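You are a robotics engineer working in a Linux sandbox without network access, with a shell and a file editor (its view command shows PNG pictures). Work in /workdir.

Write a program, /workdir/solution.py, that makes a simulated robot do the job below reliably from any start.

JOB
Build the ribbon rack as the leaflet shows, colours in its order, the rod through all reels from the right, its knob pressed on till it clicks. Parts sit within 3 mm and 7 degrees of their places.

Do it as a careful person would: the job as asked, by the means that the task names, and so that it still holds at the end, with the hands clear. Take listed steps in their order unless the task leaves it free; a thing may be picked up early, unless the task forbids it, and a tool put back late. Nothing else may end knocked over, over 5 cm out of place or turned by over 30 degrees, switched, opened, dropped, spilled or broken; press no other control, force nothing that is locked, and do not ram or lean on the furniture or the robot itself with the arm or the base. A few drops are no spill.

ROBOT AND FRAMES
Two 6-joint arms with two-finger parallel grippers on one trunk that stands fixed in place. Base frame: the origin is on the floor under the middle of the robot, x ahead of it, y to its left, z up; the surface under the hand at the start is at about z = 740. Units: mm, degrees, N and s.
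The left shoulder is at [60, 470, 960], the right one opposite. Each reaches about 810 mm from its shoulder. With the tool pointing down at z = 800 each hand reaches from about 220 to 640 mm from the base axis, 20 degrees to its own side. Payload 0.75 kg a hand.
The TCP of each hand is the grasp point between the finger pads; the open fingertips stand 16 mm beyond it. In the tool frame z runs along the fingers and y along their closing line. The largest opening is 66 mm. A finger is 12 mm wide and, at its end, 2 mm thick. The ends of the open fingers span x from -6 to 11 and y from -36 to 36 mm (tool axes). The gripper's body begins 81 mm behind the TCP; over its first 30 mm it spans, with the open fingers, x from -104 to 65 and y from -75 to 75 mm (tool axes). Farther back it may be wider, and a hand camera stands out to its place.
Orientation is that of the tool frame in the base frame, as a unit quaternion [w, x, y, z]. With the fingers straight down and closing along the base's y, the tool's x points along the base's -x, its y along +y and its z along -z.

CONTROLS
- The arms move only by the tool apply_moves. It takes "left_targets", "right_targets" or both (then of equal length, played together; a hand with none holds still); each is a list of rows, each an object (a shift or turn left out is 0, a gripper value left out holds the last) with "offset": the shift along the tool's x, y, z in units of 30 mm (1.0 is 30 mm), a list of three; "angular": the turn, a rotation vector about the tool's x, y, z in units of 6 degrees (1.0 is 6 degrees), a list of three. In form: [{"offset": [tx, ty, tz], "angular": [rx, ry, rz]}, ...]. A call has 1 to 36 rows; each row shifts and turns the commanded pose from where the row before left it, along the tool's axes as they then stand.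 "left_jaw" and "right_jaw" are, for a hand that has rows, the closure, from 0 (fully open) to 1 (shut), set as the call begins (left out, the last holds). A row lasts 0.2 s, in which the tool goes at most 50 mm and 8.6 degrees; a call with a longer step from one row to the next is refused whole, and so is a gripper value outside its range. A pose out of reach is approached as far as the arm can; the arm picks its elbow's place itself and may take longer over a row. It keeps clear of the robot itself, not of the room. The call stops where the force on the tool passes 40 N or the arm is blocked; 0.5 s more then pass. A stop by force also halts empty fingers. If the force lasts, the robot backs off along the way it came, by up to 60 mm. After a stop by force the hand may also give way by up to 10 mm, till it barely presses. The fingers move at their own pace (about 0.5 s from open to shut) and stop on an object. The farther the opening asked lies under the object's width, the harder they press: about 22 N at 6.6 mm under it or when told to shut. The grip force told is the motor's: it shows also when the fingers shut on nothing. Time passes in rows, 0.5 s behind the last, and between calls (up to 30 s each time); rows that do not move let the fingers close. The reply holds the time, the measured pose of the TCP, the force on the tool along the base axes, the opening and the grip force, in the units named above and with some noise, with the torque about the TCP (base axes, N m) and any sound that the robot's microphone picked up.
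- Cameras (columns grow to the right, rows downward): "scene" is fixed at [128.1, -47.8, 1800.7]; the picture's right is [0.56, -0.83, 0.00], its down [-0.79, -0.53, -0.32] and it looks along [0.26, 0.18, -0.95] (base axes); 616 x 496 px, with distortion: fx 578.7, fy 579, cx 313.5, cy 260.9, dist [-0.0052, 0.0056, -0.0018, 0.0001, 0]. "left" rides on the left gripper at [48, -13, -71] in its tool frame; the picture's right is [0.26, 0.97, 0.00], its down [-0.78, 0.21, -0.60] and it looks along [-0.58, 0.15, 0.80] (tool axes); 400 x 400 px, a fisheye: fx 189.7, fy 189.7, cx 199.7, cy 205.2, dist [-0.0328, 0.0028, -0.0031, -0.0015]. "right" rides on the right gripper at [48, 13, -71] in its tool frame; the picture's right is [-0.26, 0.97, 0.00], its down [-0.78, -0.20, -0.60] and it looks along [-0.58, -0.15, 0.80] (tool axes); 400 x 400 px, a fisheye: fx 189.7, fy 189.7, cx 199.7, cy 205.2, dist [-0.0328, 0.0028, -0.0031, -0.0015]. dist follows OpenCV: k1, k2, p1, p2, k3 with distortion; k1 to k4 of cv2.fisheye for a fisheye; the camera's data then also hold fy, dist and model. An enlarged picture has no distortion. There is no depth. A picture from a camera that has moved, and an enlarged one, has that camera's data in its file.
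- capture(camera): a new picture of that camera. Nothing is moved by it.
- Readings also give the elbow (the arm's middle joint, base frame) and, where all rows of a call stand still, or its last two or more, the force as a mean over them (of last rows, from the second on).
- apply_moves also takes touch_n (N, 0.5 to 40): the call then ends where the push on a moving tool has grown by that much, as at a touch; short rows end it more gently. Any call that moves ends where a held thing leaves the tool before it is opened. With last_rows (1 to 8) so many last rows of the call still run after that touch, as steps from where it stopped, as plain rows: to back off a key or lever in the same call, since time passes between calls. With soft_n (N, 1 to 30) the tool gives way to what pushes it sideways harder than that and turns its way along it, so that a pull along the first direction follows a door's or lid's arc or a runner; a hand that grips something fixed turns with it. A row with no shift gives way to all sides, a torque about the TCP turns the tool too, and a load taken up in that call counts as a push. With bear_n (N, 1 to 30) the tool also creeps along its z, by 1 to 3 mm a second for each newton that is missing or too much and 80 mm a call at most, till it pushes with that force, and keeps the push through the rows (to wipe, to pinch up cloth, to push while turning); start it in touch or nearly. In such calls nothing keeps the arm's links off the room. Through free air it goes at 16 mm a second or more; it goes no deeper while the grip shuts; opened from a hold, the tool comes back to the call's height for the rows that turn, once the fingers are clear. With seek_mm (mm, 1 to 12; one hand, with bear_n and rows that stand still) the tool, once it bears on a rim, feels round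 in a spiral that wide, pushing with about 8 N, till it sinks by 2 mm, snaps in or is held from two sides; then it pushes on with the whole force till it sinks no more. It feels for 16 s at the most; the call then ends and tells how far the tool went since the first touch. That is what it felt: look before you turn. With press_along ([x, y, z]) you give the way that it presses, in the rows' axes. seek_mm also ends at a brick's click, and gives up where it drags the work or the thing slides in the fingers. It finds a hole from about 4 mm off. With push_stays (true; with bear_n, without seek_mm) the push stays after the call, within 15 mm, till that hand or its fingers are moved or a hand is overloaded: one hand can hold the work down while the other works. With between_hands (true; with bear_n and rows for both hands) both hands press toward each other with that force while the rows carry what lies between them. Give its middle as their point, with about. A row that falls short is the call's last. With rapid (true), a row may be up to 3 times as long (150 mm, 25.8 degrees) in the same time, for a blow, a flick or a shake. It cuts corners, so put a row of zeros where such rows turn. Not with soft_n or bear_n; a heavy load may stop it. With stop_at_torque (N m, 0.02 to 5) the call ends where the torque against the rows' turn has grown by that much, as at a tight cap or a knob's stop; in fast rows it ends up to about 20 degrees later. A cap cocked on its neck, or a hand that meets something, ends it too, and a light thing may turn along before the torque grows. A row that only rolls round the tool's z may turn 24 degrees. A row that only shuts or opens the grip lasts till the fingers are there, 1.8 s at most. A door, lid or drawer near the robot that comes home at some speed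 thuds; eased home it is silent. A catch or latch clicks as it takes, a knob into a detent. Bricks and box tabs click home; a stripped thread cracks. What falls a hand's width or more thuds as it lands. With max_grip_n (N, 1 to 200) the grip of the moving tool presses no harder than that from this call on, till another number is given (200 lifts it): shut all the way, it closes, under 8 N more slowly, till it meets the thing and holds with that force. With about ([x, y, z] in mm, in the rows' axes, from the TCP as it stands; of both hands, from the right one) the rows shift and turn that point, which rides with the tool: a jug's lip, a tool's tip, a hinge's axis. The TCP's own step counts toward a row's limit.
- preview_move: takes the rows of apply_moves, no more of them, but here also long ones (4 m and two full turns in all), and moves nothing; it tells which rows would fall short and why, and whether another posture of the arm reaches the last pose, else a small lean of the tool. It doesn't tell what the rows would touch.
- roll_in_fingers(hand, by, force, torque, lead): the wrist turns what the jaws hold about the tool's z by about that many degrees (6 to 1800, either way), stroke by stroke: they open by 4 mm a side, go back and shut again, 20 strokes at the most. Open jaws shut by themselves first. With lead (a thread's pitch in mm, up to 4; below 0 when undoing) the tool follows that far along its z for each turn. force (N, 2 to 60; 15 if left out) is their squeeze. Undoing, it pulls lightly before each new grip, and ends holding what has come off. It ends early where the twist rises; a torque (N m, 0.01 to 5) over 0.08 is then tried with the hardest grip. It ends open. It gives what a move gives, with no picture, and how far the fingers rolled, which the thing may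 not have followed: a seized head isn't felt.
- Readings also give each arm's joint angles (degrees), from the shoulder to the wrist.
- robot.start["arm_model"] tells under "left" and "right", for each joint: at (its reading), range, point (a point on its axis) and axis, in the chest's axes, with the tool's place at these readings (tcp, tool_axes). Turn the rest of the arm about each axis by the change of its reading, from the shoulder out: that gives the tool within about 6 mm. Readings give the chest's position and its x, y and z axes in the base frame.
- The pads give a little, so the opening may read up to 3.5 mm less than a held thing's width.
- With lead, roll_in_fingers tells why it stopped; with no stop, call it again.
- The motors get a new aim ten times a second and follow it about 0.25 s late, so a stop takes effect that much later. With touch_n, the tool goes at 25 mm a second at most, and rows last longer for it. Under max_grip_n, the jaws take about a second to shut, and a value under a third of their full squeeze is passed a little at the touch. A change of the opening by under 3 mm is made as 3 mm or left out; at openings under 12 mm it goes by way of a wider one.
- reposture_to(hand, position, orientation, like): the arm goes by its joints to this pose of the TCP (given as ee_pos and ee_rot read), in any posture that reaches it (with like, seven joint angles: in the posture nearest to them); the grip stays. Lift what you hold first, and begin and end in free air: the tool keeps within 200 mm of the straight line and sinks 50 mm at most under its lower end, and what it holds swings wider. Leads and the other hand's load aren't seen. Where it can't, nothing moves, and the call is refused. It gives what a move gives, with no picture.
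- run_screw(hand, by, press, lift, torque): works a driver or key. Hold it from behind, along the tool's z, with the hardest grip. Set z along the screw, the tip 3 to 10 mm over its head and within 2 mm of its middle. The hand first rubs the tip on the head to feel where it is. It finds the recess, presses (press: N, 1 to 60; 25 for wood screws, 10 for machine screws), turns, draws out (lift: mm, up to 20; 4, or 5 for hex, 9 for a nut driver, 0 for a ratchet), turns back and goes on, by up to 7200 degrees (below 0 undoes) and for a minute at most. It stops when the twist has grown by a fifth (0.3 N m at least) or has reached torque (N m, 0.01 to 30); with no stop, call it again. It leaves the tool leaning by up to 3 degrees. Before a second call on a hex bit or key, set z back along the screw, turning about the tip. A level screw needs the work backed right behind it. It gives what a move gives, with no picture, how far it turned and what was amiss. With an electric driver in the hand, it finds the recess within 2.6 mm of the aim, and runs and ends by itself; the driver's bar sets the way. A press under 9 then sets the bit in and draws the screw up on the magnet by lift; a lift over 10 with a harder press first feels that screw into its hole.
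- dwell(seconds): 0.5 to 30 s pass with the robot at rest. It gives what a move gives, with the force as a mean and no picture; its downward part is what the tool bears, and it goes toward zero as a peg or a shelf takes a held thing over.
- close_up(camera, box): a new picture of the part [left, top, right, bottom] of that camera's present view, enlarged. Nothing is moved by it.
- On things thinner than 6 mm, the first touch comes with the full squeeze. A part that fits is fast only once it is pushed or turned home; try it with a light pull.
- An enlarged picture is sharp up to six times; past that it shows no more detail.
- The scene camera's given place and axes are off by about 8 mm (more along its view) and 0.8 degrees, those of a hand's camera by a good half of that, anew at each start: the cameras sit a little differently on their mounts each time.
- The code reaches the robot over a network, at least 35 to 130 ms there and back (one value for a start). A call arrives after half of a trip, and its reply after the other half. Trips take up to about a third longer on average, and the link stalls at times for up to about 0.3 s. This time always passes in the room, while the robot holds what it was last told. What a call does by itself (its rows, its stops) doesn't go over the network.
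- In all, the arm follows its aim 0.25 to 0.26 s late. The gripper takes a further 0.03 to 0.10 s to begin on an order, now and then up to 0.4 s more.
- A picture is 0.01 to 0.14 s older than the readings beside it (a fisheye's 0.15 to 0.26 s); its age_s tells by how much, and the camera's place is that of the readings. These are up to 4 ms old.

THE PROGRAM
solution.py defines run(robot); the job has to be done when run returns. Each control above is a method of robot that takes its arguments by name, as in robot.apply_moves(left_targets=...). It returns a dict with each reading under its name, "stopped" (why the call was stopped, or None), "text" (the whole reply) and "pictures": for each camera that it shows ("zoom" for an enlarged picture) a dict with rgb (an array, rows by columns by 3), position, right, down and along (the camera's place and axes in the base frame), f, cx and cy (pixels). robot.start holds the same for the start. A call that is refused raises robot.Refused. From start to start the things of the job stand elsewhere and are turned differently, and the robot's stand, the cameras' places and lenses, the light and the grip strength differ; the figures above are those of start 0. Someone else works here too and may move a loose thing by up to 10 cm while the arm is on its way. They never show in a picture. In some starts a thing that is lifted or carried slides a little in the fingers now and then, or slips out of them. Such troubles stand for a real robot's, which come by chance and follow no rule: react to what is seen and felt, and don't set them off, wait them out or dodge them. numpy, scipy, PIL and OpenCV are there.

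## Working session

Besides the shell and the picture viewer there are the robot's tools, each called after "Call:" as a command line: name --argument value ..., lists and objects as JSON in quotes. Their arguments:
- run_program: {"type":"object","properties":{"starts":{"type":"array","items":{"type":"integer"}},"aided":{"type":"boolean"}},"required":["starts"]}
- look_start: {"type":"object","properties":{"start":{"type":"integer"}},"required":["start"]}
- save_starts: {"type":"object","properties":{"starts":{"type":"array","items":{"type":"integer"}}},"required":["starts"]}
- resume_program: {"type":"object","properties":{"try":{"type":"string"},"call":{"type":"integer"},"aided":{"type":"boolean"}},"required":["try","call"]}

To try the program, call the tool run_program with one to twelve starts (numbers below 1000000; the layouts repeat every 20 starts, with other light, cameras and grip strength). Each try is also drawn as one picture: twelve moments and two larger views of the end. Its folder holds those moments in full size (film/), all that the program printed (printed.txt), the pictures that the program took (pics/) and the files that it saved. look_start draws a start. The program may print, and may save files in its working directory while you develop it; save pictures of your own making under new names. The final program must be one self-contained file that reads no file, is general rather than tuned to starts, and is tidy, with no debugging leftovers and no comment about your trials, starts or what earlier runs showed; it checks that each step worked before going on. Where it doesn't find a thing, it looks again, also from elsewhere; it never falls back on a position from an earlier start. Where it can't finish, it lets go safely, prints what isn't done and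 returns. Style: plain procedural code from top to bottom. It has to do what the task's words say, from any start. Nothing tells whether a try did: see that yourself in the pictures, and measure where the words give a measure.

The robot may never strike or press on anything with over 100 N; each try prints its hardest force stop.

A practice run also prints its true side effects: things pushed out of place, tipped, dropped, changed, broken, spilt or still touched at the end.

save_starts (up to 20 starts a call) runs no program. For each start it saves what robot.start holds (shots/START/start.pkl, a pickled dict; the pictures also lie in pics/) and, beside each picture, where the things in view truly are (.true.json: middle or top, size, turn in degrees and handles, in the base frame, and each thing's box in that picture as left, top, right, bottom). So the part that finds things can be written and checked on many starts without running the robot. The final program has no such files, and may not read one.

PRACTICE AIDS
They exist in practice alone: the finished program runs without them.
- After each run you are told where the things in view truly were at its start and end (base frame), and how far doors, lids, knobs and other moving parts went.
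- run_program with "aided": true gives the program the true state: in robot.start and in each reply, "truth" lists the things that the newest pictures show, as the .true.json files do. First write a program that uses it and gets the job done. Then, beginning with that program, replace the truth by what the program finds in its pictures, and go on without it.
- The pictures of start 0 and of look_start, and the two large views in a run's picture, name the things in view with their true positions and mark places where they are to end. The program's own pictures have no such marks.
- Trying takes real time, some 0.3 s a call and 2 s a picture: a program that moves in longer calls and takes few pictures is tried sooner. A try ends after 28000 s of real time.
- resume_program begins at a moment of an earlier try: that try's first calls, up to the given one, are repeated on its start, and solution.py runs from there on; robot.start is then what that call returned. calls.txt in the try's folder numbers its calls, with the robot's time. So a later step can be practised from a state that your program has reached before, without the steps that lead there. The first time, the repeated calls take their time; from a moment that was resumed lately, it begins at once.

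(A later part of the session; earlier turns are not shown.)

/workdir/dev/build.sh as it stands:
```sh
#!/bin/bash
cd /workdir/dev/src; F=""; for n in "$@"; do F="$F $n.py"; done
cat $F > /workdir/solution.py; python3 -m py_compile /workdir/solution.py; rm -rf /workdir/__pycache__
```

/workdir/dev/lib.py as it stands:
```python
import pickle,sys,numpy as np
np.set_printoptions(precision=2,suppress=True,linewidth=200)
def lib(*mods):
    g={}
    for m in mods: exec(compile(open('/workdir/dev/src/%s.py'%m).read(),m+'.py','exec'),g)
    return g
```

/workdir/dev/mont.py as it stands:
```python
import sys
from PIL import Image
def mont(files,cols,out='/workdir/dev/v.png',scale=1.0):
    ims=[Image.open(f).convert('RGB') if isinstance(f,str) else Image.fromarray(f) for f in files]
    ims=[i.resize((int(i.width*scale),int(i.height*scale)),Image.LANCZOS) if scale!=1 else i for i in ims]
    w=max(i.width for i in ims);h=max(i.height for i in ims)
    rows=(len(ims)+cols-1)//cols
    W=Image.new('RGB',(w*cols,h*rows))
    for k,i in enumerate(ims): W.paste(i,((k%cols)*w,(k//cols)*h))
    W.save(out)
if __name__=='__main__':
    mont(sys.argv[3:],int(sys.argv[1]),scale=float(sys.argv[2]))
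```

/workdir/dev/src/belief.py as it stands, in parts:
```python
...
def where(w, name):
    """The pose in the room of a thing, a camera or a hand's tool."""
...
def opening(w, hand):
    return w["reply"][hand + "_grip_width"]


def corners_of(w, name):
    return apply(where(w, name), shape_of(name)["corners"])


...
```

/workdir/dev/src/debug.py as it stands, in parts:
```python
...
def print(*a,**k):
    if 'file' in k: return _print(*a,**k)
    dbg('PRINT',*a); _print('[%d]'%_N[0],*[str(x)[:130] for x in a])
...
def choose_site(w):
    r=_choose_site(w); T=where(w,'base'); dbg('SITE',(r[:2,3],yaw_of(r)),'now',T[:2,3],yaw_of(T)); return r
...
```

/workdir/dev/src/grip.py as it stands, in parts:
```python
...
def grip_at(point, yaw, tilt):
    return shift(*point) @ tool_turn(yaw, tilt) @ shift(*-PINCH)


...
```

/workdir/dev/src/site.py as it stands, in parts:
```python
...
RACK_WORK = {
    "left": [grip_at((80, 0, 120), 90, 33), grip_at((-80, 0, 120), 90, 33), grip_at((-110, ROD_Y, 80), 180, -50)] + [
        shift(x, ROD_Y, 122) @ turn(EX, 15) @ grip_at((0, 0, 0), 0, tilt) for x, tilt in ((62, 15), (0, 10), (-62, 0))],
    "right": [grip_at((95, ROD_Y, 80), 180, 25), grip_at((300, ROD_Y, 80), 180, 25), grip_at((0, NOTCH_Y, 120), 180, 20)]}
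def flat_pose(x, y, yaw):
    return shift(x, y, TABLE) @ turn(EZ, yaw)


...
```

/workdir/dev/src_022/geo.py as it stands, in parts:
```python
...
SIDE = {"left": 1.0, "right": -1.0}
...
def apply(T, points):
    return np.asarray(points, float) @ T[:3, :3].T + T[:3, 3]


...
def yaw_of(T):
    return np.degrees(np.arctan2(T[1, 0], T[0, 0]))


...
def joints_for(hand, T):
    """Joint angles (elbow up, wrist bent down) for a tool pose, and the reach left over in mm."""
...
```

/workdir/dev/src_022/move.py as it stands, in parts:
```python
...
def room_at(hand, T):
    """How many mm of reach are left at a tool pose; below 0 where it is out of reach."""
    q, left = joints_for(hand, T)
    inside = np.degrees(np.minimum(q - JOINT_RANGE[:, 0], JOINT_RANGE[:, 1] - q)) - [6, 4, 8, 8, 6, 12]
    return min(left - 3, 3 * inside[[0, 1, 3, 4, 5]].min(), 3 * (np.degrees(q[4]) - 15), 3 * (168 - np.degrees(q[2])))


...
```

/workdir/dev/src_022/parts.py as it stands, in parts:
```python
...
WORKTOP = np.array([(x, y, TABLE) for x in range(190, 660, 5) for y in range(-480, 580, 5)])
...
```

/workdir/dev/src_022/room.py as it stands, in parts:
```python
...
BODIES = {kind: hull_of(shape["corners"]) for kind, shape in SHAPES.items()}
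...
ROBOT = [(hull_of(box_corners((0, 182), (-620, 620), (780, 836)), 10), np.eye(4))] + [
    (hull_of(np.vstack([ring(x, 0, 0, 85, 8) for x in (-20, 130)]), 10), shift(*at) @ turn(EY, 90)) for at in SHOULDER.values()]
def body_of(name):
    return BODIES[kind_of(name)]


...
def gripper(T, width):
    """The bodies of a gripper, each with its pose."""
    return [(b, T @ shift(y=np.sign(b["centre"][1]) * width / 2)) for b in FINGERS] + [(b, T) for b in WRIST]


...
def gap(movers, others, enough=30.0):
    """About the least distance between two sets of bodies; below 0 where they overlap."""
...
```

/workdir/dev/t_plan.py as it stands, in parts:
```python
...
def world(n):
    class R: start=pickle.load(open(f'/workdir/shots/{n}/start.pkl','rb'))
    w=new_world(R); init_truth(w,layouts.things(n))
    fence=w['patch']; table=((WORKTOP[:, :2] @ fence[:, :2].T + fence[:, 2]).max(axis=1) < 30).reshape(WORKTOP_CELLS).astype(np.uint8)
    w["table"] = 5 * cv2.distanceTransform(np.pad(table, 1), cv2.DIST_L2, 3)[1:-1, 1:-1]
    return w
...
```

```bash
cd /workdir/runs; grep -v " match \|   move \|settle" 023_start11/log.txt | cut -c1-190 | sed -n 20,90p
```

```text
[19] FIND bar
[20]   likely 53 [(0.77, [310.0, -145.0, 746.0], 75), (0.76, [310.0, -145.0, 746.0], -107), (0.71, [310.0, -150.0, 746.0], 75)] 12.6s
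[20]   likely 131 [(0.84, [310.0, -140.0, 759.0], -103), (0.82, [310.0, -135.0, 772.0], -104), (0.8, [310.0, -145.0, 746.0], -106)] 29.8s
[22] FOUND bar scene [ 309.  -144.   745.7] yaw -104.6 up [-0.  0.  1.]
[22] FIND knob
[23]   likely 57 [(0.55, [235.0, -95.0, 750.0], -124), (0.54, [235.0, -95.0, 750.0], 20), (0.53, [235.0, -95.0, 750.0], 79)] 17.6s
[23]   likely 78 [(0.3, [190.0, 85.0, 753.0], 0), (0.3, [190.0, 85.0, 753.0], -3), (0.3, [190.0, 80.0, 753.0], 0)] 10.5s
[25] FOUND knob scene [233.2 -98.6 749.4] yaw -46.0 up [-1. -0. -0.]
[26] STEP laying the base
[26] SITE (array([340.,  90.]), np.float64(-105.00000000000001)) now [ 448.04 -277.84] -86.0206534092765
[26] SHIFT bar right to [ 600.  -340.   745.8] up [0. 0. 1.] tool z [ 0.09  0.15 -0.98] 3.0s
[28]   travel right at [ 461.2 -270.2  880.5] miss [ 0.93 -2.52 -0.36] [-0.23 -0.04 -0.62] room 125 w 66.0 4.4s
[30]   travel right at [ 378.5 -279.   861.2] miss [ 0.75  1.17 -0.66] [-0.25 -0.14  0.09] room 39 w 66.0 4.0s
[32]   travel right at [ 413.3 -337.   860.5] miss [ 0.29 -0.47  0.02] [ 0.06  0.06 -0.19] room 58 w 66.0 6.5s
[34]   travel right at [ 460.4 -211.4  861. ] miss [-0.45  1.34 -0.5 ] [0.06 0.18 0.24] room 28 w 66.0 7.7s
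[35] GRASP right bar ease 20.8 z [ 0.04  0.17 -0.98] y [-0.97  0.25 -0.  ]
[36]   travel right at [ 308.2 -143.4  805.7] miss [ 2.04  0.29 -1.09] [-0.07 -0.06 -0.39] room 62 w 25.0 6.5s
[44]   jaw right 0 10.8 32.6
[46]   travel right at [ 602.1 -340.   785.9] miss [-0.72  1.9  -1.54] [ 0.58  0.25 -0.12] room 52 w 10.8 7.9s
[50]   jaw right 25 24.8 0.1
[52] SITE (array([330.,  60.]), np.float64(-100.0)) now [ 450.08 -277.33] -85.71453566722461
[52] SHIFT knob left to [400.  340.  749.5] up [-1.  0.  0.] tool z [-0.61  0.   -0.79] 4.9s
[53]   travel right at [ 216.9 -530.3 1061.3] miss [-1.9   0.37 -1.35] [ 0.   -0.15 -0.61] room 76 w 65.8 15.0s
[55]   travel left at [463.3 106.9 880.4] miss [ 0.91 -0.84 -0.4 ] [ 0.15  0.07 -0.01] room 46 w 66.0 6.0s
[57]   travel left at [387.4 140.1 860.2] miss [ 0.7  -0.91  0.22] [-0.06 -0.28  0.03] room 24 w 66.0 4.0s
[59]   travel left at [423.8 163.6 867.8] miss [ 0.42  1.24 -0.49] [-0.08  0.33 -0.31] room 44 w 66.0 5.3s
[62]   travel left at [399.2 136.4 868.4] miss [ 0.12 -1.37 -1.11] [-0.01  0.06 -0.33] room 64 w 66.0 9.7s
[63] GRASP left knob ease 20.6 z [-0.34 -0.51 -0.79] y [-0.83  0.55 -0.  ]
[65]   travel left at [239.6 -90.3 799.9] miss [-0.45 -1.05  1.31] [-0.44 -0.44 -0.04] room 52 w 44.0 14.3s
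[70]   jaw left 0 22.8 33.0
[72]   travel left at [409.6 341.5 779.5] miss [ 0.15 -2.23  1.66] [ 0.03  0.03 -0.22] room 61 w 22.8 8.2s
[76]   jaw left 44 43.8 0.1
[78] SITE (array([330.,  60.]), np.float64(-100.0)) now [ 449.72 -276.85] -85.78605444975668
[79]   travel left at [ 214.9  528.7 1059.7] miss [0.15 1.25 0.35] [-0.18 -0.1  -0.09] room 76 w 65.8 14.0s
[79] GRASP right base ease 23.0 z [ 0.01 -0.17 -0.98] y [ 1.    0.07 -0.  ]
[80]   travel right at [ 458.7 -274.8  820.1] miss [ 1.11 -1.68 -0.4 ] [-0.3  -0.17 -0.43] room 102 w 57.8 6.3s
[85]   jaw right 0 41.8 33.7
[88]   jaw right 58 57.8 0.0
[90] SITE (array([330.,  60.]), np.float64(-100.0)) now [283.61 -71.6 ] -85.96409977880396
[91]   travel right at [ 215.5 -530.2 1059.7] miss [-0.51  0.19  0.28] [-0.2   0.12 -0.26] room 76 w 65.8 8.0s
[91] GRASP left base ease 23.0 z [ 0.01 -0.17 -0.98] y [ 1.    0.07 -0.  ]
[92]   travel left at [292.4 -72.8 821.8] miss [ 1.18  1.62 -2.17] [ 0.31  0.13 -0.15] room 43 w 57.8 6.3s
[96]   jaw left 0 41.8 32.8
[99]   jaw left 58 58.0 0.0
[101] SITE (array([330.,  60.]), np.float64(-100.0)) now [299.71 -63.05] -86.75645150159653
[101] PRINT No hand can bring the base to a better place.
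[101] STEP setting in the end 1
[102] GRASP left end 1 ease 23.0 z [ 0.62 -0.16 -0.77] y [ 0.25  0.97 -0.  ]
[103]   travel left at [422.2  20.2 865.7] miss [0.96 0.9  1.84] [0.24 0.13 0.35] room 72 w 24.8 3.5s
[107]   jaw left 0 8.0 32.8
[108] PRINT Trouble while setting in the end 1: the left hand has no free way
[108] REGROUP
[111] SITE (array([330.,  60.]), np.float64(-100.0)) now [299.69 -63.1 ] -86.71957711096968
[111] PRINT No hand can bring the base to a better place.
[111] STEP setting in the end 1
[111] PRINT Trouble while setting in the end 1: the left hand has no free way
[111] REGROUP
[113] SITE (array([330.,  60.]), np.float64(-100.0)) now [299.69 -63.1 ] -86.71957711096968
[113] PRINT No hand can bring the base to a better place.
[113] STEP setting in the end 1
[113] PRINT Trouble while setting in the end 1: the left hand has no free way
[113] REGROUP
[115] SITE (array([330.,  60.]), np.float64(-100.0)) now [299.69 -63.1 ] -86.71957711096968
[115] PRINT No hand can bring the base to a better place.
[115] STEP setting in the end 1
[115] PRINT Trouble while setting in the end 1: the left hand has no free way
[115] REGROUP
[117] SITE (array([330.,  60.]), np.float64(-100.0)) now [299.69 -63.1 ] -86.71957711096968
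[117] PRINT No hand can bring the base to a better place.
[117] STEP setting in the end 1
[117] PRINT Trouble while setting in the end 1: the left hand has no free way
```

```bash
cd /workdir/dev; cat > plan.py <<'E'
# top-view drawing of a saved world
from lib import *
import cv2
g=lib('geo','shape','parts','fit','belief','room','move','grip','find','handle','site','steps','main'); globals().update({k:v for k,v in g.items() if not k.startswith('__')})
def load(path):
    w=pickle.load(open(path,'rb')); w['reply']={h+'_grip_width':66 for h in SIDE}; return w
def draw(w,extra=(),S=1.0):
    im=np.full((int(640*S),int(1200*S),3),255,np.uint8)
    px=lambda p: np.column_stack([(600-p[:,1])*S,(740-p[:,0])*S]).astype(np.int32)
    if 'table' in w:
        for p,t in zip(px(WORKTOP),w['table'].ravel()):
            if t>0: cv2.circle(im,tuple(map(int,p)),1,(200,200,200),-1)
    for b,T in ROBOT: cv2.polylines(im,[cv2.convexHull(px(apply(T,b['skin'])))],True,(0,0,0),1)
    for n in w['things']:
        p=px(corners_of(w,n)); cv2.polylines(im,[cv2.convexHull(p)],True,(200,0,0),1)
        if w['parent'][n] is None: cv2.putText(im,n,tuple(map(int,p.mean(0))),0,.4,(0,0,200),1)
    for b,T in extra: cv2.polylines(im,[cv2.convexHull(px(apply(T,b['skin'])))],True,(0,160,0),1)
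    return im
if __name__=='__main__':
    from PIL import Image
    w=load(sys.argv[1]); Image.fromarray(draw(w,[(BODIES['base'],choose_site(w))])).save('v.png')
E
ls ../runs/023_start11/w_*; python3 plan.py ../runs/023_start11/w_101.pkl; python3 mont.py 2 0.8 v.png ../runs/023_start11/film/11_*.png
```

```text
../runs/023_start11/w_0.pkl
../runs/023_start11/w_101.pkl
../runs/023_start11/w_108.pkl
../runs/023_start11/w_111.pkl
../runs/023_start11/w_113.pkl
../runs/023_start11/w_115.pkl
../runs/023_start11/w_117.pkl
../runs/023_start11/w_119.pkl
../runs/023_start11/w_121.pkl
../runs/023_start11/w_123.pkl
../runs/023_start11/w_125.pkl
../runs/023_start11/w_127.pkl
../runs/023_start11/w_129.pkl
../runs/023_start11/w_131.pkl
../runs/023_start11/w_133.pkl
../runs/023_start11/w_135.pkl
../runs/023_start11/w_137.pkl
../runs/023_start11/w_139.pkl
../runs/023_start11/w_141.pkl
../runs/023_start11/w_143.pkl
../runs/023_start11/w_145.pkl
../runs/023_start11/w_147.pkl
../runs/023_start11/w_2.pkl
../runs/023_start11/w_26.pkl
```

View /workdir/dev/v.png

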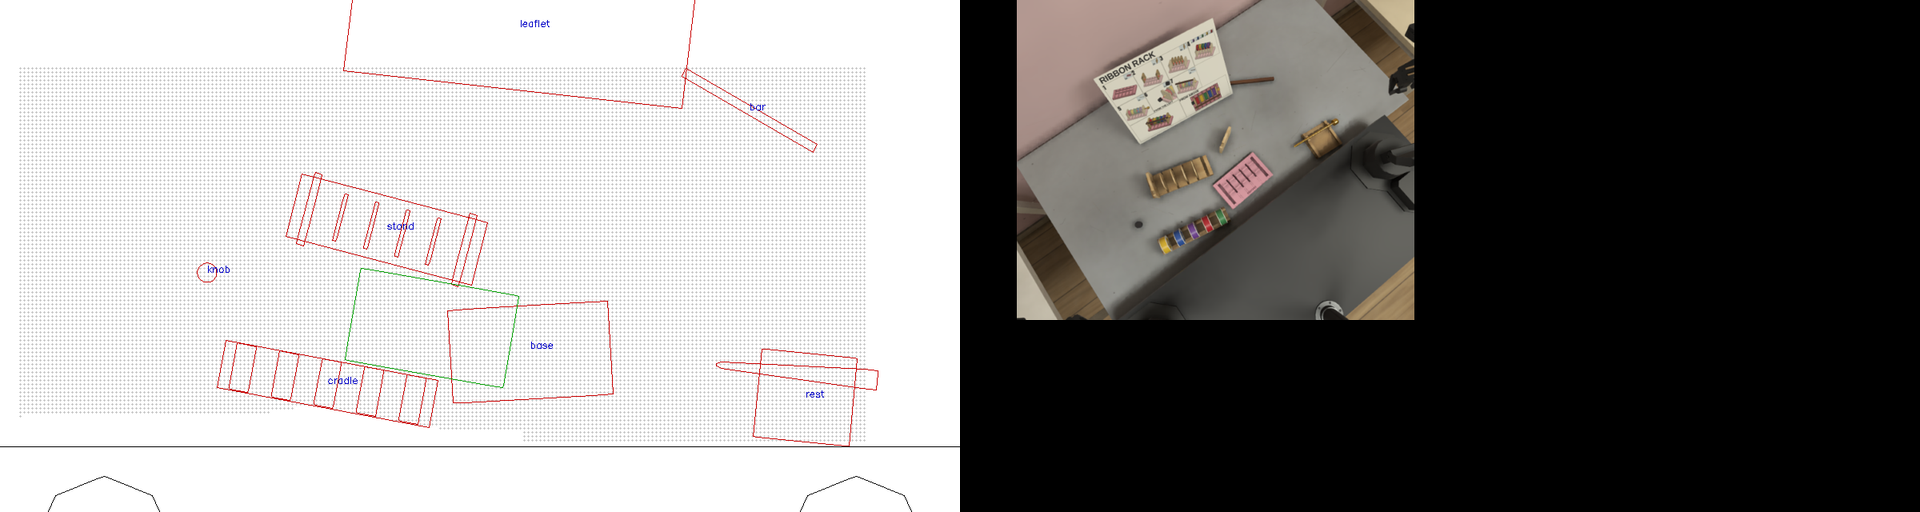

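```bash
cd /workdir/dev; cat > t_s2.py <<'E'
from plan import *
w=load(sys.argv[1])
oth=[(body_of(n),where(w,n)) for n in ('stand','cradle','rest','rod','leaflet')]
res=[]
for x in range(260,520,10):
  for y in range(-140,60,10):
    for yaw in range(-140,-70,5):
        T=flat_pose(x,y,yaw)
        r=[room_at(h,T@P) for h,ps in RACK_WORK.items() for P in ps]
        if min(r)<-45: continue
        f=gap([(BODIES['base'],T)],oth)
        if f<8: continue
        gr=[gap(gripper(T@P,42),ROBOT,30) for h,ps in RACK_WORK.items() for P in ps]
        res.append((min(min(r),min(gr)-10),x,y,yaw,f,np.round(r),np.round(gr)))
for r in sorted(res,key=lambda r:-r[0])[:14]: print('%.0f %d %d %d free %.0f'%r[:5],r[5],r[6])
E
time python3 t_s2.py ../runs/023_start11/w_101.pkl
```

```text
-5 270 -60 -100 free 10 [  2. 106.  73.  36.  74.  95.  16.  24.  63.] [30. 30. 30. 30. 30. 30. 19.  5. 28.]
-9 290 -70 -105 free 11 [ 1. 95. 89. 24. 59. 79. 12. 17. 62.] [30. 30. 30. 30. 30. 30. 26.  1. 30.]
-11 260 -60 -100 free 11 [  4. 107.  71.  39.  77.  98.  14.  19.  61.] [30. 30. 30. 30. 30. 30. 20. -1. 22.]
-12 310 -80 -110 free 10 [-1. 86. 79. 12. 44. 61.  8. 10. 62.] [30. 30. 30. 30. 30. 30. 30. -2. 30.]
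-15 280 -70 -105 free 12 [ 2. 96. 87. 27. 63. 83.  9. 12. 60.] [30. 30. 30. 30. 30. 30. 19. -5. 30.]
-15 330 -90 -115 free 12 [-10.  79.  58.  -2.  27.  43.   5.   4.  62.] [30. 30. 30. 30. 30. 30. 30. -5. 30.]
-16 340 -90 -115 free 9 [-16.  79.  54. -10.  23.  38.   8.  10.  64.] [30. 30. 30. 30. 30. 30. 30.  1. 30.]
-16 260 -70 -100 free 21 [-16. 111.  69.  29.  68.  89.  14.  18.  59.] [30. 30. 30. 30. 30. 30. 20. -1. 22.]
-16 280 -80 -105 free 19 [-16. 100.  86.  18.  54.  74.   9.  11.  58.] [30. 30. 30. 30. 30. 30. 19. -5. 30.]
-16 260 -60 -95 free 11 [-16. 113.  59.  35.  75.  97.  24.  37.  63.] [30. 30. 28. 30. 30. 30. 21. 16. 22.]
-16 270 -70 -100 free 19 [-16. 109.  71.  26.  64.  86.  16.  24.  61.] [30. 30. 30. 30. 30. 30. 20.  5. 28.]
-16 290 -80 -105 free 12 [-16.  99.  88.  15.  50.  70.  12.  16.  60.] [30. 30. 30. 30. 30. 30. 26.  1. 30.]
-16 270 -60 -95 free 11 [-16. 112.  60.  32.  72.  94.  27.  43.  65.] [30. 30. 30. 30. 30. 30. 30. 21. 28.]
-16 280 -70 -100 free 18 [-16. 108.  73.  24.  61.  82.  19.  29.  62.] [30. 30. 30. 30. 30. 30. 28. 11. 30.]
real	0m9.123s
user	0m8.960s
sys	0m0.115s
```

```bash
cd /workdir/dev; cat > t_s3.py <<'E'
from t_plan import *
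for n in range(20):
    w=world(n); f=lambda k:'%4.0f %4.0f %4.0f'%(*where(w,k)[:2,3],(yaw_of(where(w,k))+180)%180-180 if k!='base' else yaw_of(where(w,k)))
    s=choose_site(w)
    oth=[(body_of(k),where(w,k)) for k in ('stand','cradle','rest','rod')]
    print('%2d'%n,'| stand',f('stand'),'| cradle',f('cradle'),'| rest',f('rest'),'| base',f('base'),'| site %4.0f %4.0f %4.0f'%(*s[:2,3],yaw_of(s)),'free %.0f'%gap([(BODIES['base'],s)],oth),'room %.0f'%min(room_at(h,s@P) for h,ps in RACK_WORK.items() for P in ps))
T=flat_pose(280,-70,-100)
for t in (16,22,28,34,40,48):
    P=T@grip_at((80,0,120),90,t); print(t,room_at('left',P),np.degrees(joints_for('left',P)[0]),joints_for('left',P)[1])
E
python3 t_s3.py; grep -h "FOUND leaflet" ../runs/02[23]*/log.txt | cut -c1-70
```

```text
 0 | stand  446  394  -81 | cradle  300  317  -98 | rest  350 -292  -61 | base  445   25  164 | site  450   30 -100 free 30 room 32
 1 | stand  485  202 -109 | cradle  288  331  -80 | rest  338 -324 -110 | base  331  -23  168 | site  340  -20 -105 free 30 room 29
 2 | stand  442  273  -91 | cradle  260  316  -91 | rest  258 -286  -65 | base  387  -14   71 | site  390  -10 -105 free 30 room 32
 3 | stand  506  286  -73 | cradle  316  358  -91 | rest  297 -248  -97 | base  501   16  -12 | site  450   30 -100 free 28 room 32
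 4 | stand  558  329 -109 | cradle  355  308 -108 | rest  358 -288  -87 | base  498  -14 -107 | site  470   30 -100 free 30 room 20
 5 | stand  558  246  -81 | cradle  396  326 -105 | rest  414 -334  -91 | base  449  -22  100 | site  420    0 -105 free 30 room 29
 6 | stand  497  220  -84 | cradle  229  152  -90 | rest  293 -351  -98 | base  453  -69   70 | site  380   60  -75 free 30 room 31
 7 | stand  490  152 -103 | cradle  323  219 -113 | rest  294 -295  -94 | base  457  -72   11 | site  350  -50 -110 free 13 room 19
 8 | stand  450  300  -93 | cradle  296  155  -85 | rest  363 -380 -106 | base  482   -3  -77 | site  450   30 -100 free 30 room 32
 9 | stand  572  269  -97 | cradle  336  293  -97 | rest  411 -337 -118 | base  420  -39  121 | site  390  -20 -110 free 30 room 29
10 | stand  530  307 -104 | cradle  334  329 -110 | rest  334 -287 -125 | base  488   31 -134 | site  450   30 -100 free 30 room 32
11 | stand  454  120 -105 | cradle  262  193 -100 | rest  245 -403  -97 | base  451 -273  -86 | site  340  110 -100 free 3 room 25
12 | stand  530  330  -81 | cradle  395  316  -92 | rest  340 -323  -88 | base  510   10  -68 | site  450   30 -100 free 30 room 32
13 | stand  423  387  -84 | cradle  242  331  -99 | rest  327 -226 -109 | base  386  114    1 | site  370   90  -85 free 30 room 29
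14 | stand  487  218  -73 | cradle  260  215  -77 | rest  399 -395  -66 | base  354 -127 -138 | site  390  -20 -110 free 27 room 29
15 | stand  519  351  -82 | cradle  320  371 -106 | rest  312 -279  -66 | base  483   27  -72 | site  450   30 -100 free 30 room 32
16 | stand  532  210  -98 | cradle  413  296  -91 | rest  304 -232 -108 | base  495  -59 -111 | site  350    0  -95 free 27 room 31
17 | stand  500  285  -96 | cradle  315  346  -98 | rest  465 -215  -83 | base  515   30  -95 | site  420   40 -105 free 29 room 40
18 | stand  586  328  -77 | cradle  368  198  -87 | rest  353 -226 -105 | base  569  -10  -62 | site  480   30 -105 free 20 room 16
19 | stand  462  244 -117 | cradle  267  295  -84 | rest  262 -300  -84 | base  456  -60 -102 | site  400  -10 -105 free 30 room 29
16 -33.49243668863653 [-76.    69.41  11.24  14.6   92.61 -64.46] -30.49243668863653
22 -24.278652079296307 [-77.77  69.91  11.24  20.29  90.15 -66.15] -21.278652079296307
28 -15.693771008435078 [-79.51  70.63  11.24  26.11  87.84 -68.12] -12.693771008435078
34 -16.712267639070618 [-81.2   71.57  11.24  32.06  85.7  -70.37] -4.860252351411532
40 -5.994557620376385 [-82.81  68.    20.79  38.58  79.99 -75.9 ] 2.1052741178604037
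48 4.973259220621248 [-84.79  64.34  31.94  48.08  74.51 -84.45] 9.857617302867766
[6] FOUND leaflet scene [615.6  20.3 737.3] yaw -94.9 up [-0.  0.  1.]
[6] FOUND leaflet scene [585.8  16.6 743.2] yaw -96.8 up [-0.01  0.01 
[16] FOUND leaflet scene [585.2   6.9 748.9] yaw -97.4 up [-0.01  0.03
[6] FOUND leaflet scene [641.5 158.8 741.1] yaw -99.9 up [ 0. -0.  1.]
[6] FOUND leaflet scene [556.8  50.8 741.7] yaw -78.3 up [-0.    0.01 
[6] FOUND leaflet scene [ 595.5 -156.7  745.7] yaw -85.8 up [-0.01 -0.
[6] FOUND leaflet scene [640.8  35.7 739.9] yaw -83.6 up [-0.   -0.01 
[6] FOUND leaflet scene [663.3 -45.4 741. ] yaw -80.9 up [0. 0. 1.]
[6] FOUND leaflet scene [706.   23.6 732.5] yaw -100.0 up [-0.    0.03
[6] FOUND leaflet scene [693.4 109.  747.4] yaw -86.5 up [0.   0.01 1.
[6] FOUND leaflet scene [614.4 -98.5 744.5] yaw -82.4 up [-0.03  0.02 
[6] FOUND leaflet scene [661.4 -87.8 737. ] yaw -73.1 up [-0. -0.  1.]
[6] FOUND leaflet scene [602.4 -75.  735.1] yaw -97.6 up [0.02 0.02 1.
[7] FOUND leaflet scene [585.   17.3 743.1] yaw -96.8 up [-0.01  0.01 
[7] FOUND leaflet scene [623.4 -43.1 738.8] yaw -96.8 up [-0.  0.  1.]
[7] FOUND leaflet scene [701.8 -22.4 743.9] yaw -85.4 up [-0.01  0.   
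[7] FOUND leaflet scene [556.1  50.7 741.8] yaw -78.3 up [-0.    0.01 
[7] FOUND leaflet scene [621.2  36.  739.5] yaw -83.2 up [0. 0. 1.]
[7] FOUND leaflet scene [637.2 -72.9 739.2] yaw -83.9 up [ 0.01 -0.   
[7] FOUND leaflet scene [614.2 -93.4 738.5] yaw -86.7 up [ 0. -0.  1.]
[7] FOUND leaflet scene [712.2 -48.8 738.4] yaw -89.2 up [0.01 0.   1.
[7] FOUND leaflet scene [607.3 120.7 738.2] yaw -92.7 up [0.01 0.   1.
[7] FOUND leaflet scene [616.2 -97.4 745. ] yaw -82.3 up [-0.03  0.02 
[7] FOUND leaflet scene [662.1 -89.6 737. ] yaw -73.6 up [-0. -0.  1.]
[7] FOUND leaflet scene [636.3  20.3 740.5] yaw -92.9 up [0.03 0.01 1.
```

```bash
cd /workdir/runs; awk '/STEP threading/{f++} f==1' 023_start18/log.txt | cut -c1-175 | grep -v "match left base\|match right base" | sed -n 12,62p; echo; awk '/STEP threading/{f++} f==1' 023_start16/log.txt | cut -c1-175 | grep "WORK\|settle\|move\|end 1" | sed -n 1,50p
```

```text
[299]   move right at [ 362.9 -315.6  799.3] miss [ 0.57 -0.01  0.71] [ 0.06 -0.2   0.25] F [1.1, 0.0, -2.6] w 22.4
[300]   travel right at [ 444.7 -273.2  811. ] miss [1.58 1.12 0.43] [ 0.27 -0.09  0.37] room 74 w 22.4 3.2s
[301]   travel left at [428.9  40.9 931.3] miss [1.18 0.22 0.37] [ 0.21 -0.11 -0.03] room 35 w 66.1 6.5s
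[302]   match left rod n 181 m 0.70 odd 2.6 chg [2.34 0.27 0.19 0.02 0.28 0.29] sd [1.22 0.5  0.6  0.76 0.25 0.22] 0.1s
[302]   match left end 1 n 223 m 0.65 odd 1.2 chg [ 0.13  0.09  0.33 -0.02  0.02 -0.13] sd [0.36 0.25 0.31 0.16 0.31 0.19] 0.1s
[302]   WORK rod [217.36  -1.83   9.67  -0.13   0.22   0.24]
[303]   match right end 1 n 94 m 0.62 odd 1.5 chg [-0.08 -0.59 -0.62 -0.27  0.18  0.13] sd [1.02 0.23 0.16 0.2  0.35 0.28] 0.4s
[303]   match right rod n 153 m 0.47 odd 1.0 chg [-0.08  0.21  0.25 -0.    0.03 -0.07] sd [0.5  0.09 0.25 0.67 0.22 0.07] 0.1s
[304]   move right at [ 449.4 -249.2  800.7] miss [1.13 1.26 0.81] [-0.   -0.14  0.14] F [-2.8, -1.7, 1.2] w 22.4
[305]   match left rod n 168 m 0.68 odd 1.6 chg [ 0.63  0.33 -0.45 -0.01 -0.47 -0.47] sd [0.89 0.39 0.49 0.84 0.58 0.43] 0.1s
[305]   match left end 1 n 222 m 0.64 odd 1.0 chg [ 0.15  0.03  0.29  0.05 -0.2  -0.06] sd [0.37 0.24 0.27 0.14 0.3  0.19] 0.3s
[305]   WORK rod [193.46  -0.99  -1.19  -0.13  -0.53  -0.65]
[306]   match right end 1 n 100 m 0.64 odd 1.0 chg [ 0.1   0.28 -0.02 -0.08  0.31 -0.01] sd [0.75 0.19 0.11 0.18 0.34 0.26] 0.5s
[306]   match right rod n 154 m 0.52 odd 1.0 chg [-0.18 -0.04  0.12 -0.    0.54  0.36] sd [0.52 0.09 0.25 0.79 0.25 0.08] 0.1s
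[306]   settle right True 0 from [-1.64  0.37  0.7 ] [ 0.06 -0.05  0.22] to [-1.64  0.37  0.7 ] [ 0.06 -0.05  0.22]
[307]   move right at [ 453.3 -229.1  802.3] miss [0.4  1.04 0.33] [ 0.18 -0.19  0.31] F [-3.7, -1.0, 0.7] w 22.4
[308]   match left rod n 153 m 0.67 odd 2.8 chg [ 1.06 -0.19 -0.67 -0.02 -0.63 -0.45] sd [0.86 0.38 0.46 0.93 0.56 0.44] 0.1s
[308]   match left end 1 n 222 m 0.64 odd 0.6 chg [ 0.12  0.02  0.16  0.07 -0.41 -0.08] sd [0.38 0.24 0.26 0.13 0.3  0.19] 0.1s
[308]   WORK rod [173.5    0.09   0.12  -0.15  -0.87  -0.69]
[309]   match right end 1 n 99 m 0.63 odd 1.5 chg [-0.04  0.46 -0.1  -0.09  0.31 -0.06] sd [0.73 0.18 0.11 0.18 0.33 0.26] 0.3s
[309]   match right rod n 152 m 0.57 odd 5.4 chg [ 0.87  0.06 -0.22 -0.01  0.92  0.49] sd [0.48 0.09 0.26 0.9  0.25 0.08] 0.1s
[310]   move right at [ 455.6 -213.   802.1] miss [0.06 1.96 0.6 ] [-0.1  -0.26  0.13] F [-2.5, -2.1, 0.2] w 22.4
[312]   move right at [ 458.4 -188.7  801.7] miss [0.45 2.5  1.43] [ 0.14 -0.42  0.31] F [-2.3, -1.5, 1.2] w 22.4
[314]   move right at [ 462.9 -158.3  802.7] miss [0.58 2.89 1.17] [ 0.07 -0.17  0.1 ] F [-4.0, -2.7, -0.9] w 22.4
[316]   move right at [ 467.8 -128.5  802.2] miss [0.14 3.56 1.79] [ 0.08 -0.31  0.08] F [-3.4, -2.2, -0.3] w 22.4
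[318]   move right at [471.8 -97.4 802.9] miss [-0.05  3.    1.67] [ 0.28 -0.26  0.4 ] F [-2.8, -2.8, -0.1] w 22.4
[320]   move right at [478.1 -59.8 803. ] miss [-0.79  5.03  1.72] [ 0.54 -0.28  0.51] F [-3.5, -3.4, 0.0] w 22.4
[322]   travel left at [433.3 155.4 905.5] miss [-0.33  0.03 -0.28] [ 0.11 -0.3   0.14] room 26 w 66.1 7.9s
[323]   match left rod n 24 m 0.68 odd 1.6 chg [ 1.75 -0.16 -0.04 -0.   -0.55  0.01] sd [0.25 1.41 1.15 1.05 0.62 0.58] 0.1s
[323]   match left end 0 n 241 m 0.56 odd 6.2 chg [ 0.9   0.3  -0.61 -0.15 -4.66 -0.19] sd [0.17 0.46 0.32 0.18 0.14 0.09] 0.1s
[323]   WORK rod [ 3.38  1.4   0.23 -0.15 -1.02 -0.44]
[323] PRINT Trouble while threading the rod: the rod is not home
[323] REGROUP
[326]   jaw right 42 41.4 0.1
[327]   move right at [477.8 -58.9 852.6] miss [ 0.73 -0.3   0.43] [-0.02  0.19 -0.43] F [1.1, 0.5, -1.9] w 51.7

[290]   move right at [ 292.1 -323.8  769.2] miss [2.35 0.61 1.52] [ 0.11 -0.4  -0.22] F [-1.4, -0.6, 1.1] w 41.9
[293]   settle right True 2 from [-4.43 -2.5  -2.33] [ 0.25 -0.25 -0.16] to [-1.41  0.19 -0.86] [-0.52  0.28  0.43]
[295]   move right at [ 291.2 -323.1  799.1] miss [ 2.52 -0.21  0.49] [ 0.01 -0.48 -0.14] F [0.5, 0.2, -3.1] w 22.6
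[298]   match left end 1 n 225 m 0.67 odd 0.7 chg [ 0.17 -0.01  0.14 -0.14 -0.52 -0.07] sd [0.37 0.22 0.31 0.15 0.31 0.19] 0.1s
[298]   WORK rod [218.21  -0.94  11.66   0.02  -1.12  -0.06]
[299]   match right end 1 n 44 m 0.59 odd 2.3 chg [ 0.25 -1.1  -1.17 -0.4  -0.18  0.19] sd [1.06 0.27 0.23 0.26 0.39 0.28] 0.7s
[300]   move right at [ 336.8 -278.3  802.5] miss [ 0.36  0.05 -0.04] [ 0.22  0.05 -0.13] F [-1.7, -0.9, -0.3] w 22.6
[301]   match left end 1 n 224 m 0.67 odd 0.3 chg [ 0.16  0.01  0.07 -0.01 -0.15 -0.07] sd [0.38 0.21 0.27 0.14 0.31 0.19] 0.1s
[301]   WORK rod [192.16   0.03  -0.85   0.08  -1.15  -0.46]
[302]   match right end 1 n 54 m 0.50 odd 1.1 chg [ 0.17  0.39 -0.2  -0.21  0.01 -0.09] sd [0.87 0.24 0.18 0.24 0.38 0.26] 0.6s
[305]   settle right True 3 from [-0.65  0.42  2.49] [-0.22  0.66  0.06] to [ 1.26  0.55 -0.53] [-0.31 -0.22 -0.26]
[306]   move right at [ 341.2 -268.6  801.8] miss [-2.51  9.96  1.83] [ 0.79  0.33 -0.32] F [-2.7, -7.9, 0.7] w 22.6
[307]   match left end 1 n 225 m 0.66 odd 15.9 chg [ 0.28  0.07  0.28 -0.05 -7.77  0.07] sd [0.38 0.23 0.29 0.14 0.29 0.17] 0.1s
[307]   WORK rod [182.09   3.47  -1.09   0.42  -0.33  -0.54]
[308]   match right end 1 n 39 m 0.58 odd 2.6 chg [-0.1   0.37  0.82 -0.25  0.19 -0.1 ] sd [0.9  0.23 0.23 0.21 0.37 0.26] 0.3s
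[309]   move right at [ 337.1 -278.1  802.8] miss [ 0.17  0.06 -0.1 ] [ 0.26 -0.06 -0.24] F [1.9, 0.5, -1.9] w 22.6
[310]   match left end 1 n 225 m 0.66 odd 13.9 chg [ 0.17 -0.1   0.01  0.08  7.31 -0.09] sd [0.4  0.22 0.26 0.13 0.32 0.18] 0.1s
[310]   WORK rod [192.27   0.48   0.21  -0.01  -0.69  -0.29]
[311]   match right end 1 n 55 m 0.51 odd 6.4 chg [ 0.49  0.54 -1.4  -0.14 -0.15 -0.07] sd [0.91 0.24 0.17 0.21 0.39 0.27] 0.5s
[312]   settle right True 1 from [-0.96  1.07  0.28] [-0.11  0.31 -0.24] to [-2.29 -0.51 -0.4 ] [0.23 0.13 0.13]
[313]   move right at [ 339.6 -267.5  802.2] miss [-1.    9.28  1.32] [ 0.57 -0.12  0.16] F [-3.1, -7.6, 1.2] w 22.6
[314]   match left end 1 n 224 m 0.67 odd 14.2 chg [ 0.17  0.01  0.14 -0.   -7.6   0.02] sd [0.4  0.23 0.27 0.13 0.3  0.17] 0.1s
[314]   WORK rod [181.62   1.63  -0.42  -0.04  -0.09  -1.01]
[315]   match right end 1 n 39 m 0.58 odd 3.0 chg [-0.17  0.11  0.94 -0.23  0.22 -0.06] sd [0.92 0.23 0.22 0.21 0.37 0.26] 0.3s
[316]   move right at [ 336.2 -278.6  800.7] miss [1.42 1.   2.01] [-0.22 -0.42  0.21] F [2.3, 1.8, -3.6] w 22.6
[317]   match left end 1 n 225 m 0.67 odd 14.0 chg [ 0.08 -0.16 -0.1   0.09  7.3  -0.08] sd [0.42 0.23 0.26 0.13 0.32 0.19] 0.2s
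[317]   WORK rod [193.18  -0.64  -2.03  -0.41  -0.23  -0.77]
[318]   match right end 1 n 49 m 0.54 odd 2.2 chg [ 0.25  0.25 -0.85 -0.08 -0.08 -0.04] sd [0.93 0.24 0.17 0.21 0.39 0.27] 0.4s
[321]   settle right True 3 from [-1.9   1.19  0.25] [ 0.35 -0.38  0.12] to [-2.46  0.85  0.94] [ 0.34  0.01 -0.01]
[322]   move right at [ 339.6 -267.6  800.1] miss [-0.78 10.1   3.6 ] [ 0.69  0.01 -0.84] F [-2.4, -8.1, 1.1] w 22.6
[323]   match left end 1 n 223 m 0.66 odd 14.4 chg [ 0.12  0.1   0.23  0.02 -7.53  0.1 ] sd [0.42 0.24 0.28 0.14 0.3  0.17] 0.1s
[323]   WORK rod [182.31   1.28  -2.87   0.1   -0.59   0.06]
[324]   match right end 1 n 43 m 0.54 odd 2.6 chg [-0.19  0.36  0.83 -0.21  0.17 -0.1 ] sd [0.95 0.23 0.2  0.2  0.38 0.26] 0.8s
[325]   move right at [ 336.5 -277.9  801.7] miss [1.1  0.82 1.03] [ 0.15 -0.37 -0.02] F [2.3, 1.3, -3.0] w 22.6
[326]   match left end 1 n 225 m 0.67 odd 13.9 chg [ 0.04 -0.16 -0.04  0.1   7.33 -0.05] sd [0.44 0.24 0.27 0.13 0.33 0.19] 0.1s
[326]   WORK rod [193.11  -0.45  -0.98  -0.32  -0.44  -0.57]
[327]   match right end 1 n 48 m 0.56 odd 5.2 chg [ 0.42  0.3  -1.24 -0.17 -0.12 -0.04] sd [0.95 0.25 0.18 0.21 0.39 0.27] 0.6s
[329]   settle right True 2 from [-1.78  2.09 -0.68] [ 0.22 -0.41 -0.24] to [-1.62  0.24 -0.11] [ 0.26 -0.39 -0.2 ]
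[330]   move right at [ 340.  -267.2  801.7] miss [-1.11 10.11  1.99] [ 0.63 -0.11 -0.39] F [-3.0, -8.7, 1.9] w 22.6
[331]   match left end 1 n 223 m 0.67 odd 14.1 chg [ 0.04  0.05  0.18  0.02 -7.53  0.08] sd [0.42 0.25 0.28 0.14 0.3  0.17] 0.2s
[331]   WORK rod [182.43   1.7   -1.16  -0.01  -0.49  -0.44]
[332]   match right end 1 n 39 m 0.57 odd 4.1 chg [-0.21  0.14  1.28 -0.09  0.23 -0.06] sd [0.97 0.23 0.23 0.2  0.38 0.27] 0.3s
[333]   move right at [ 336.4 -277.   802.1] miss [1.25 0.67 0.61] [ 0.16 -0.12  0.01] F [1.5, 1.7, -3.4] w 22.6
[334]   match left end 1 n 225 m 0.67 odd 14.2 chg [ 0.03 -0.23 -0.11  0.09  7.32 -0.08] sd [0.45 0.24 0.27 0.13 0.33 0.19] 0.1s
[334]   WORK rod [192.81  -0.43  -0.5   -0.08  -0.62  -0.56]
[335]   match right end 1 n 45 m 0.62 odd 4.4 chg [ 0.41  0.46 -1.13 -0.12 -0.14 -0.06] sd [0.97 0.25 0.18 0.21 0.39 0.28] 0.4s
[335]   settle right True 0 from [-1.36  0.98  0.69] [0.03 0.24 0.05] to [-1.36  0.98  0.69] [0.03 0.24 0.05]
[336]   move right at [ 339.  -267.   801.1] miss [-0.03 10.38  2.6 ] [ 0.75 -0.04 -0.47] F [-3.2, -7.4, 0.7] w 22.6
[337]   match left end 1 n 223 m 0.68 odd 13.6 chg [-0.02  0.04  0.12  0.02 -7.43  0.07] sd [0.43 0.25 0.28 0.14 0.31 0.17] 0.1s
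[337]   WORK rod [182.55   0.65  -2.     0.07  -0.45  -0.4 ]
```

```bash
cd /workdir/dev; ls; wc -l src/*.py; cat b.sh
```

```text
__pycache__
b.sh
basefits.pkl
basefits2.pkl
build.sh
dims.py
ed.py
layouts.py
lib.py
lint.py
m0.png
m1.png
m2.png
m3.png
mon.sh
mont.py
o1.txt
o2.txt
plan.py
resume.txt
src
src_020
src_021
src_022
t.py
t_arm.py
t_base.py
t_col.py
t_col2.py
t_find.py
t_fing.py
t_fing2.py
t_fr.py
t_fr2.py
t_fr3.py
t_j.py
t_k.py
t_k2.py
t_knob.py
t_leaf.py
t_leaf2.py
t_leaf3.py
t_pl.py
t_plan.py
t_plat.py
t_rr.py
t_s2.py
t_s3.py
t_sim.py
t_site.py
t_tr.py
u.py
v.png
v0.png
v10.png
v2.png
   185 src/belief.py
   180 src/debug.py
   289 src/find.py
   167 src/fit.py
   121 src/geo.py
   200 src/grip.py
    95 src/handle.py
    68 src/main.py
   216 src/move.py
   176 src/parts.py
    86 src/room.py
   106 src/shape.py
   138 src/site.py
   346 src/steps.py
    23 src/truth.py
    75 src/x3.py
    71 src/x4.py
    16 src/x5.py
    23 src/x6.py
    24 src/x7.py
    13 src/x8.py
    12 src/x9.py
    67 src/x_collect.py
    57 src/x_collect2.py
    26 src/x_head.py
  2780 total
#!/bin/bash
cd /workdir/dev; ./build.sh geo shape parts fit belief room move grip find handle site steps main "$@"
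```

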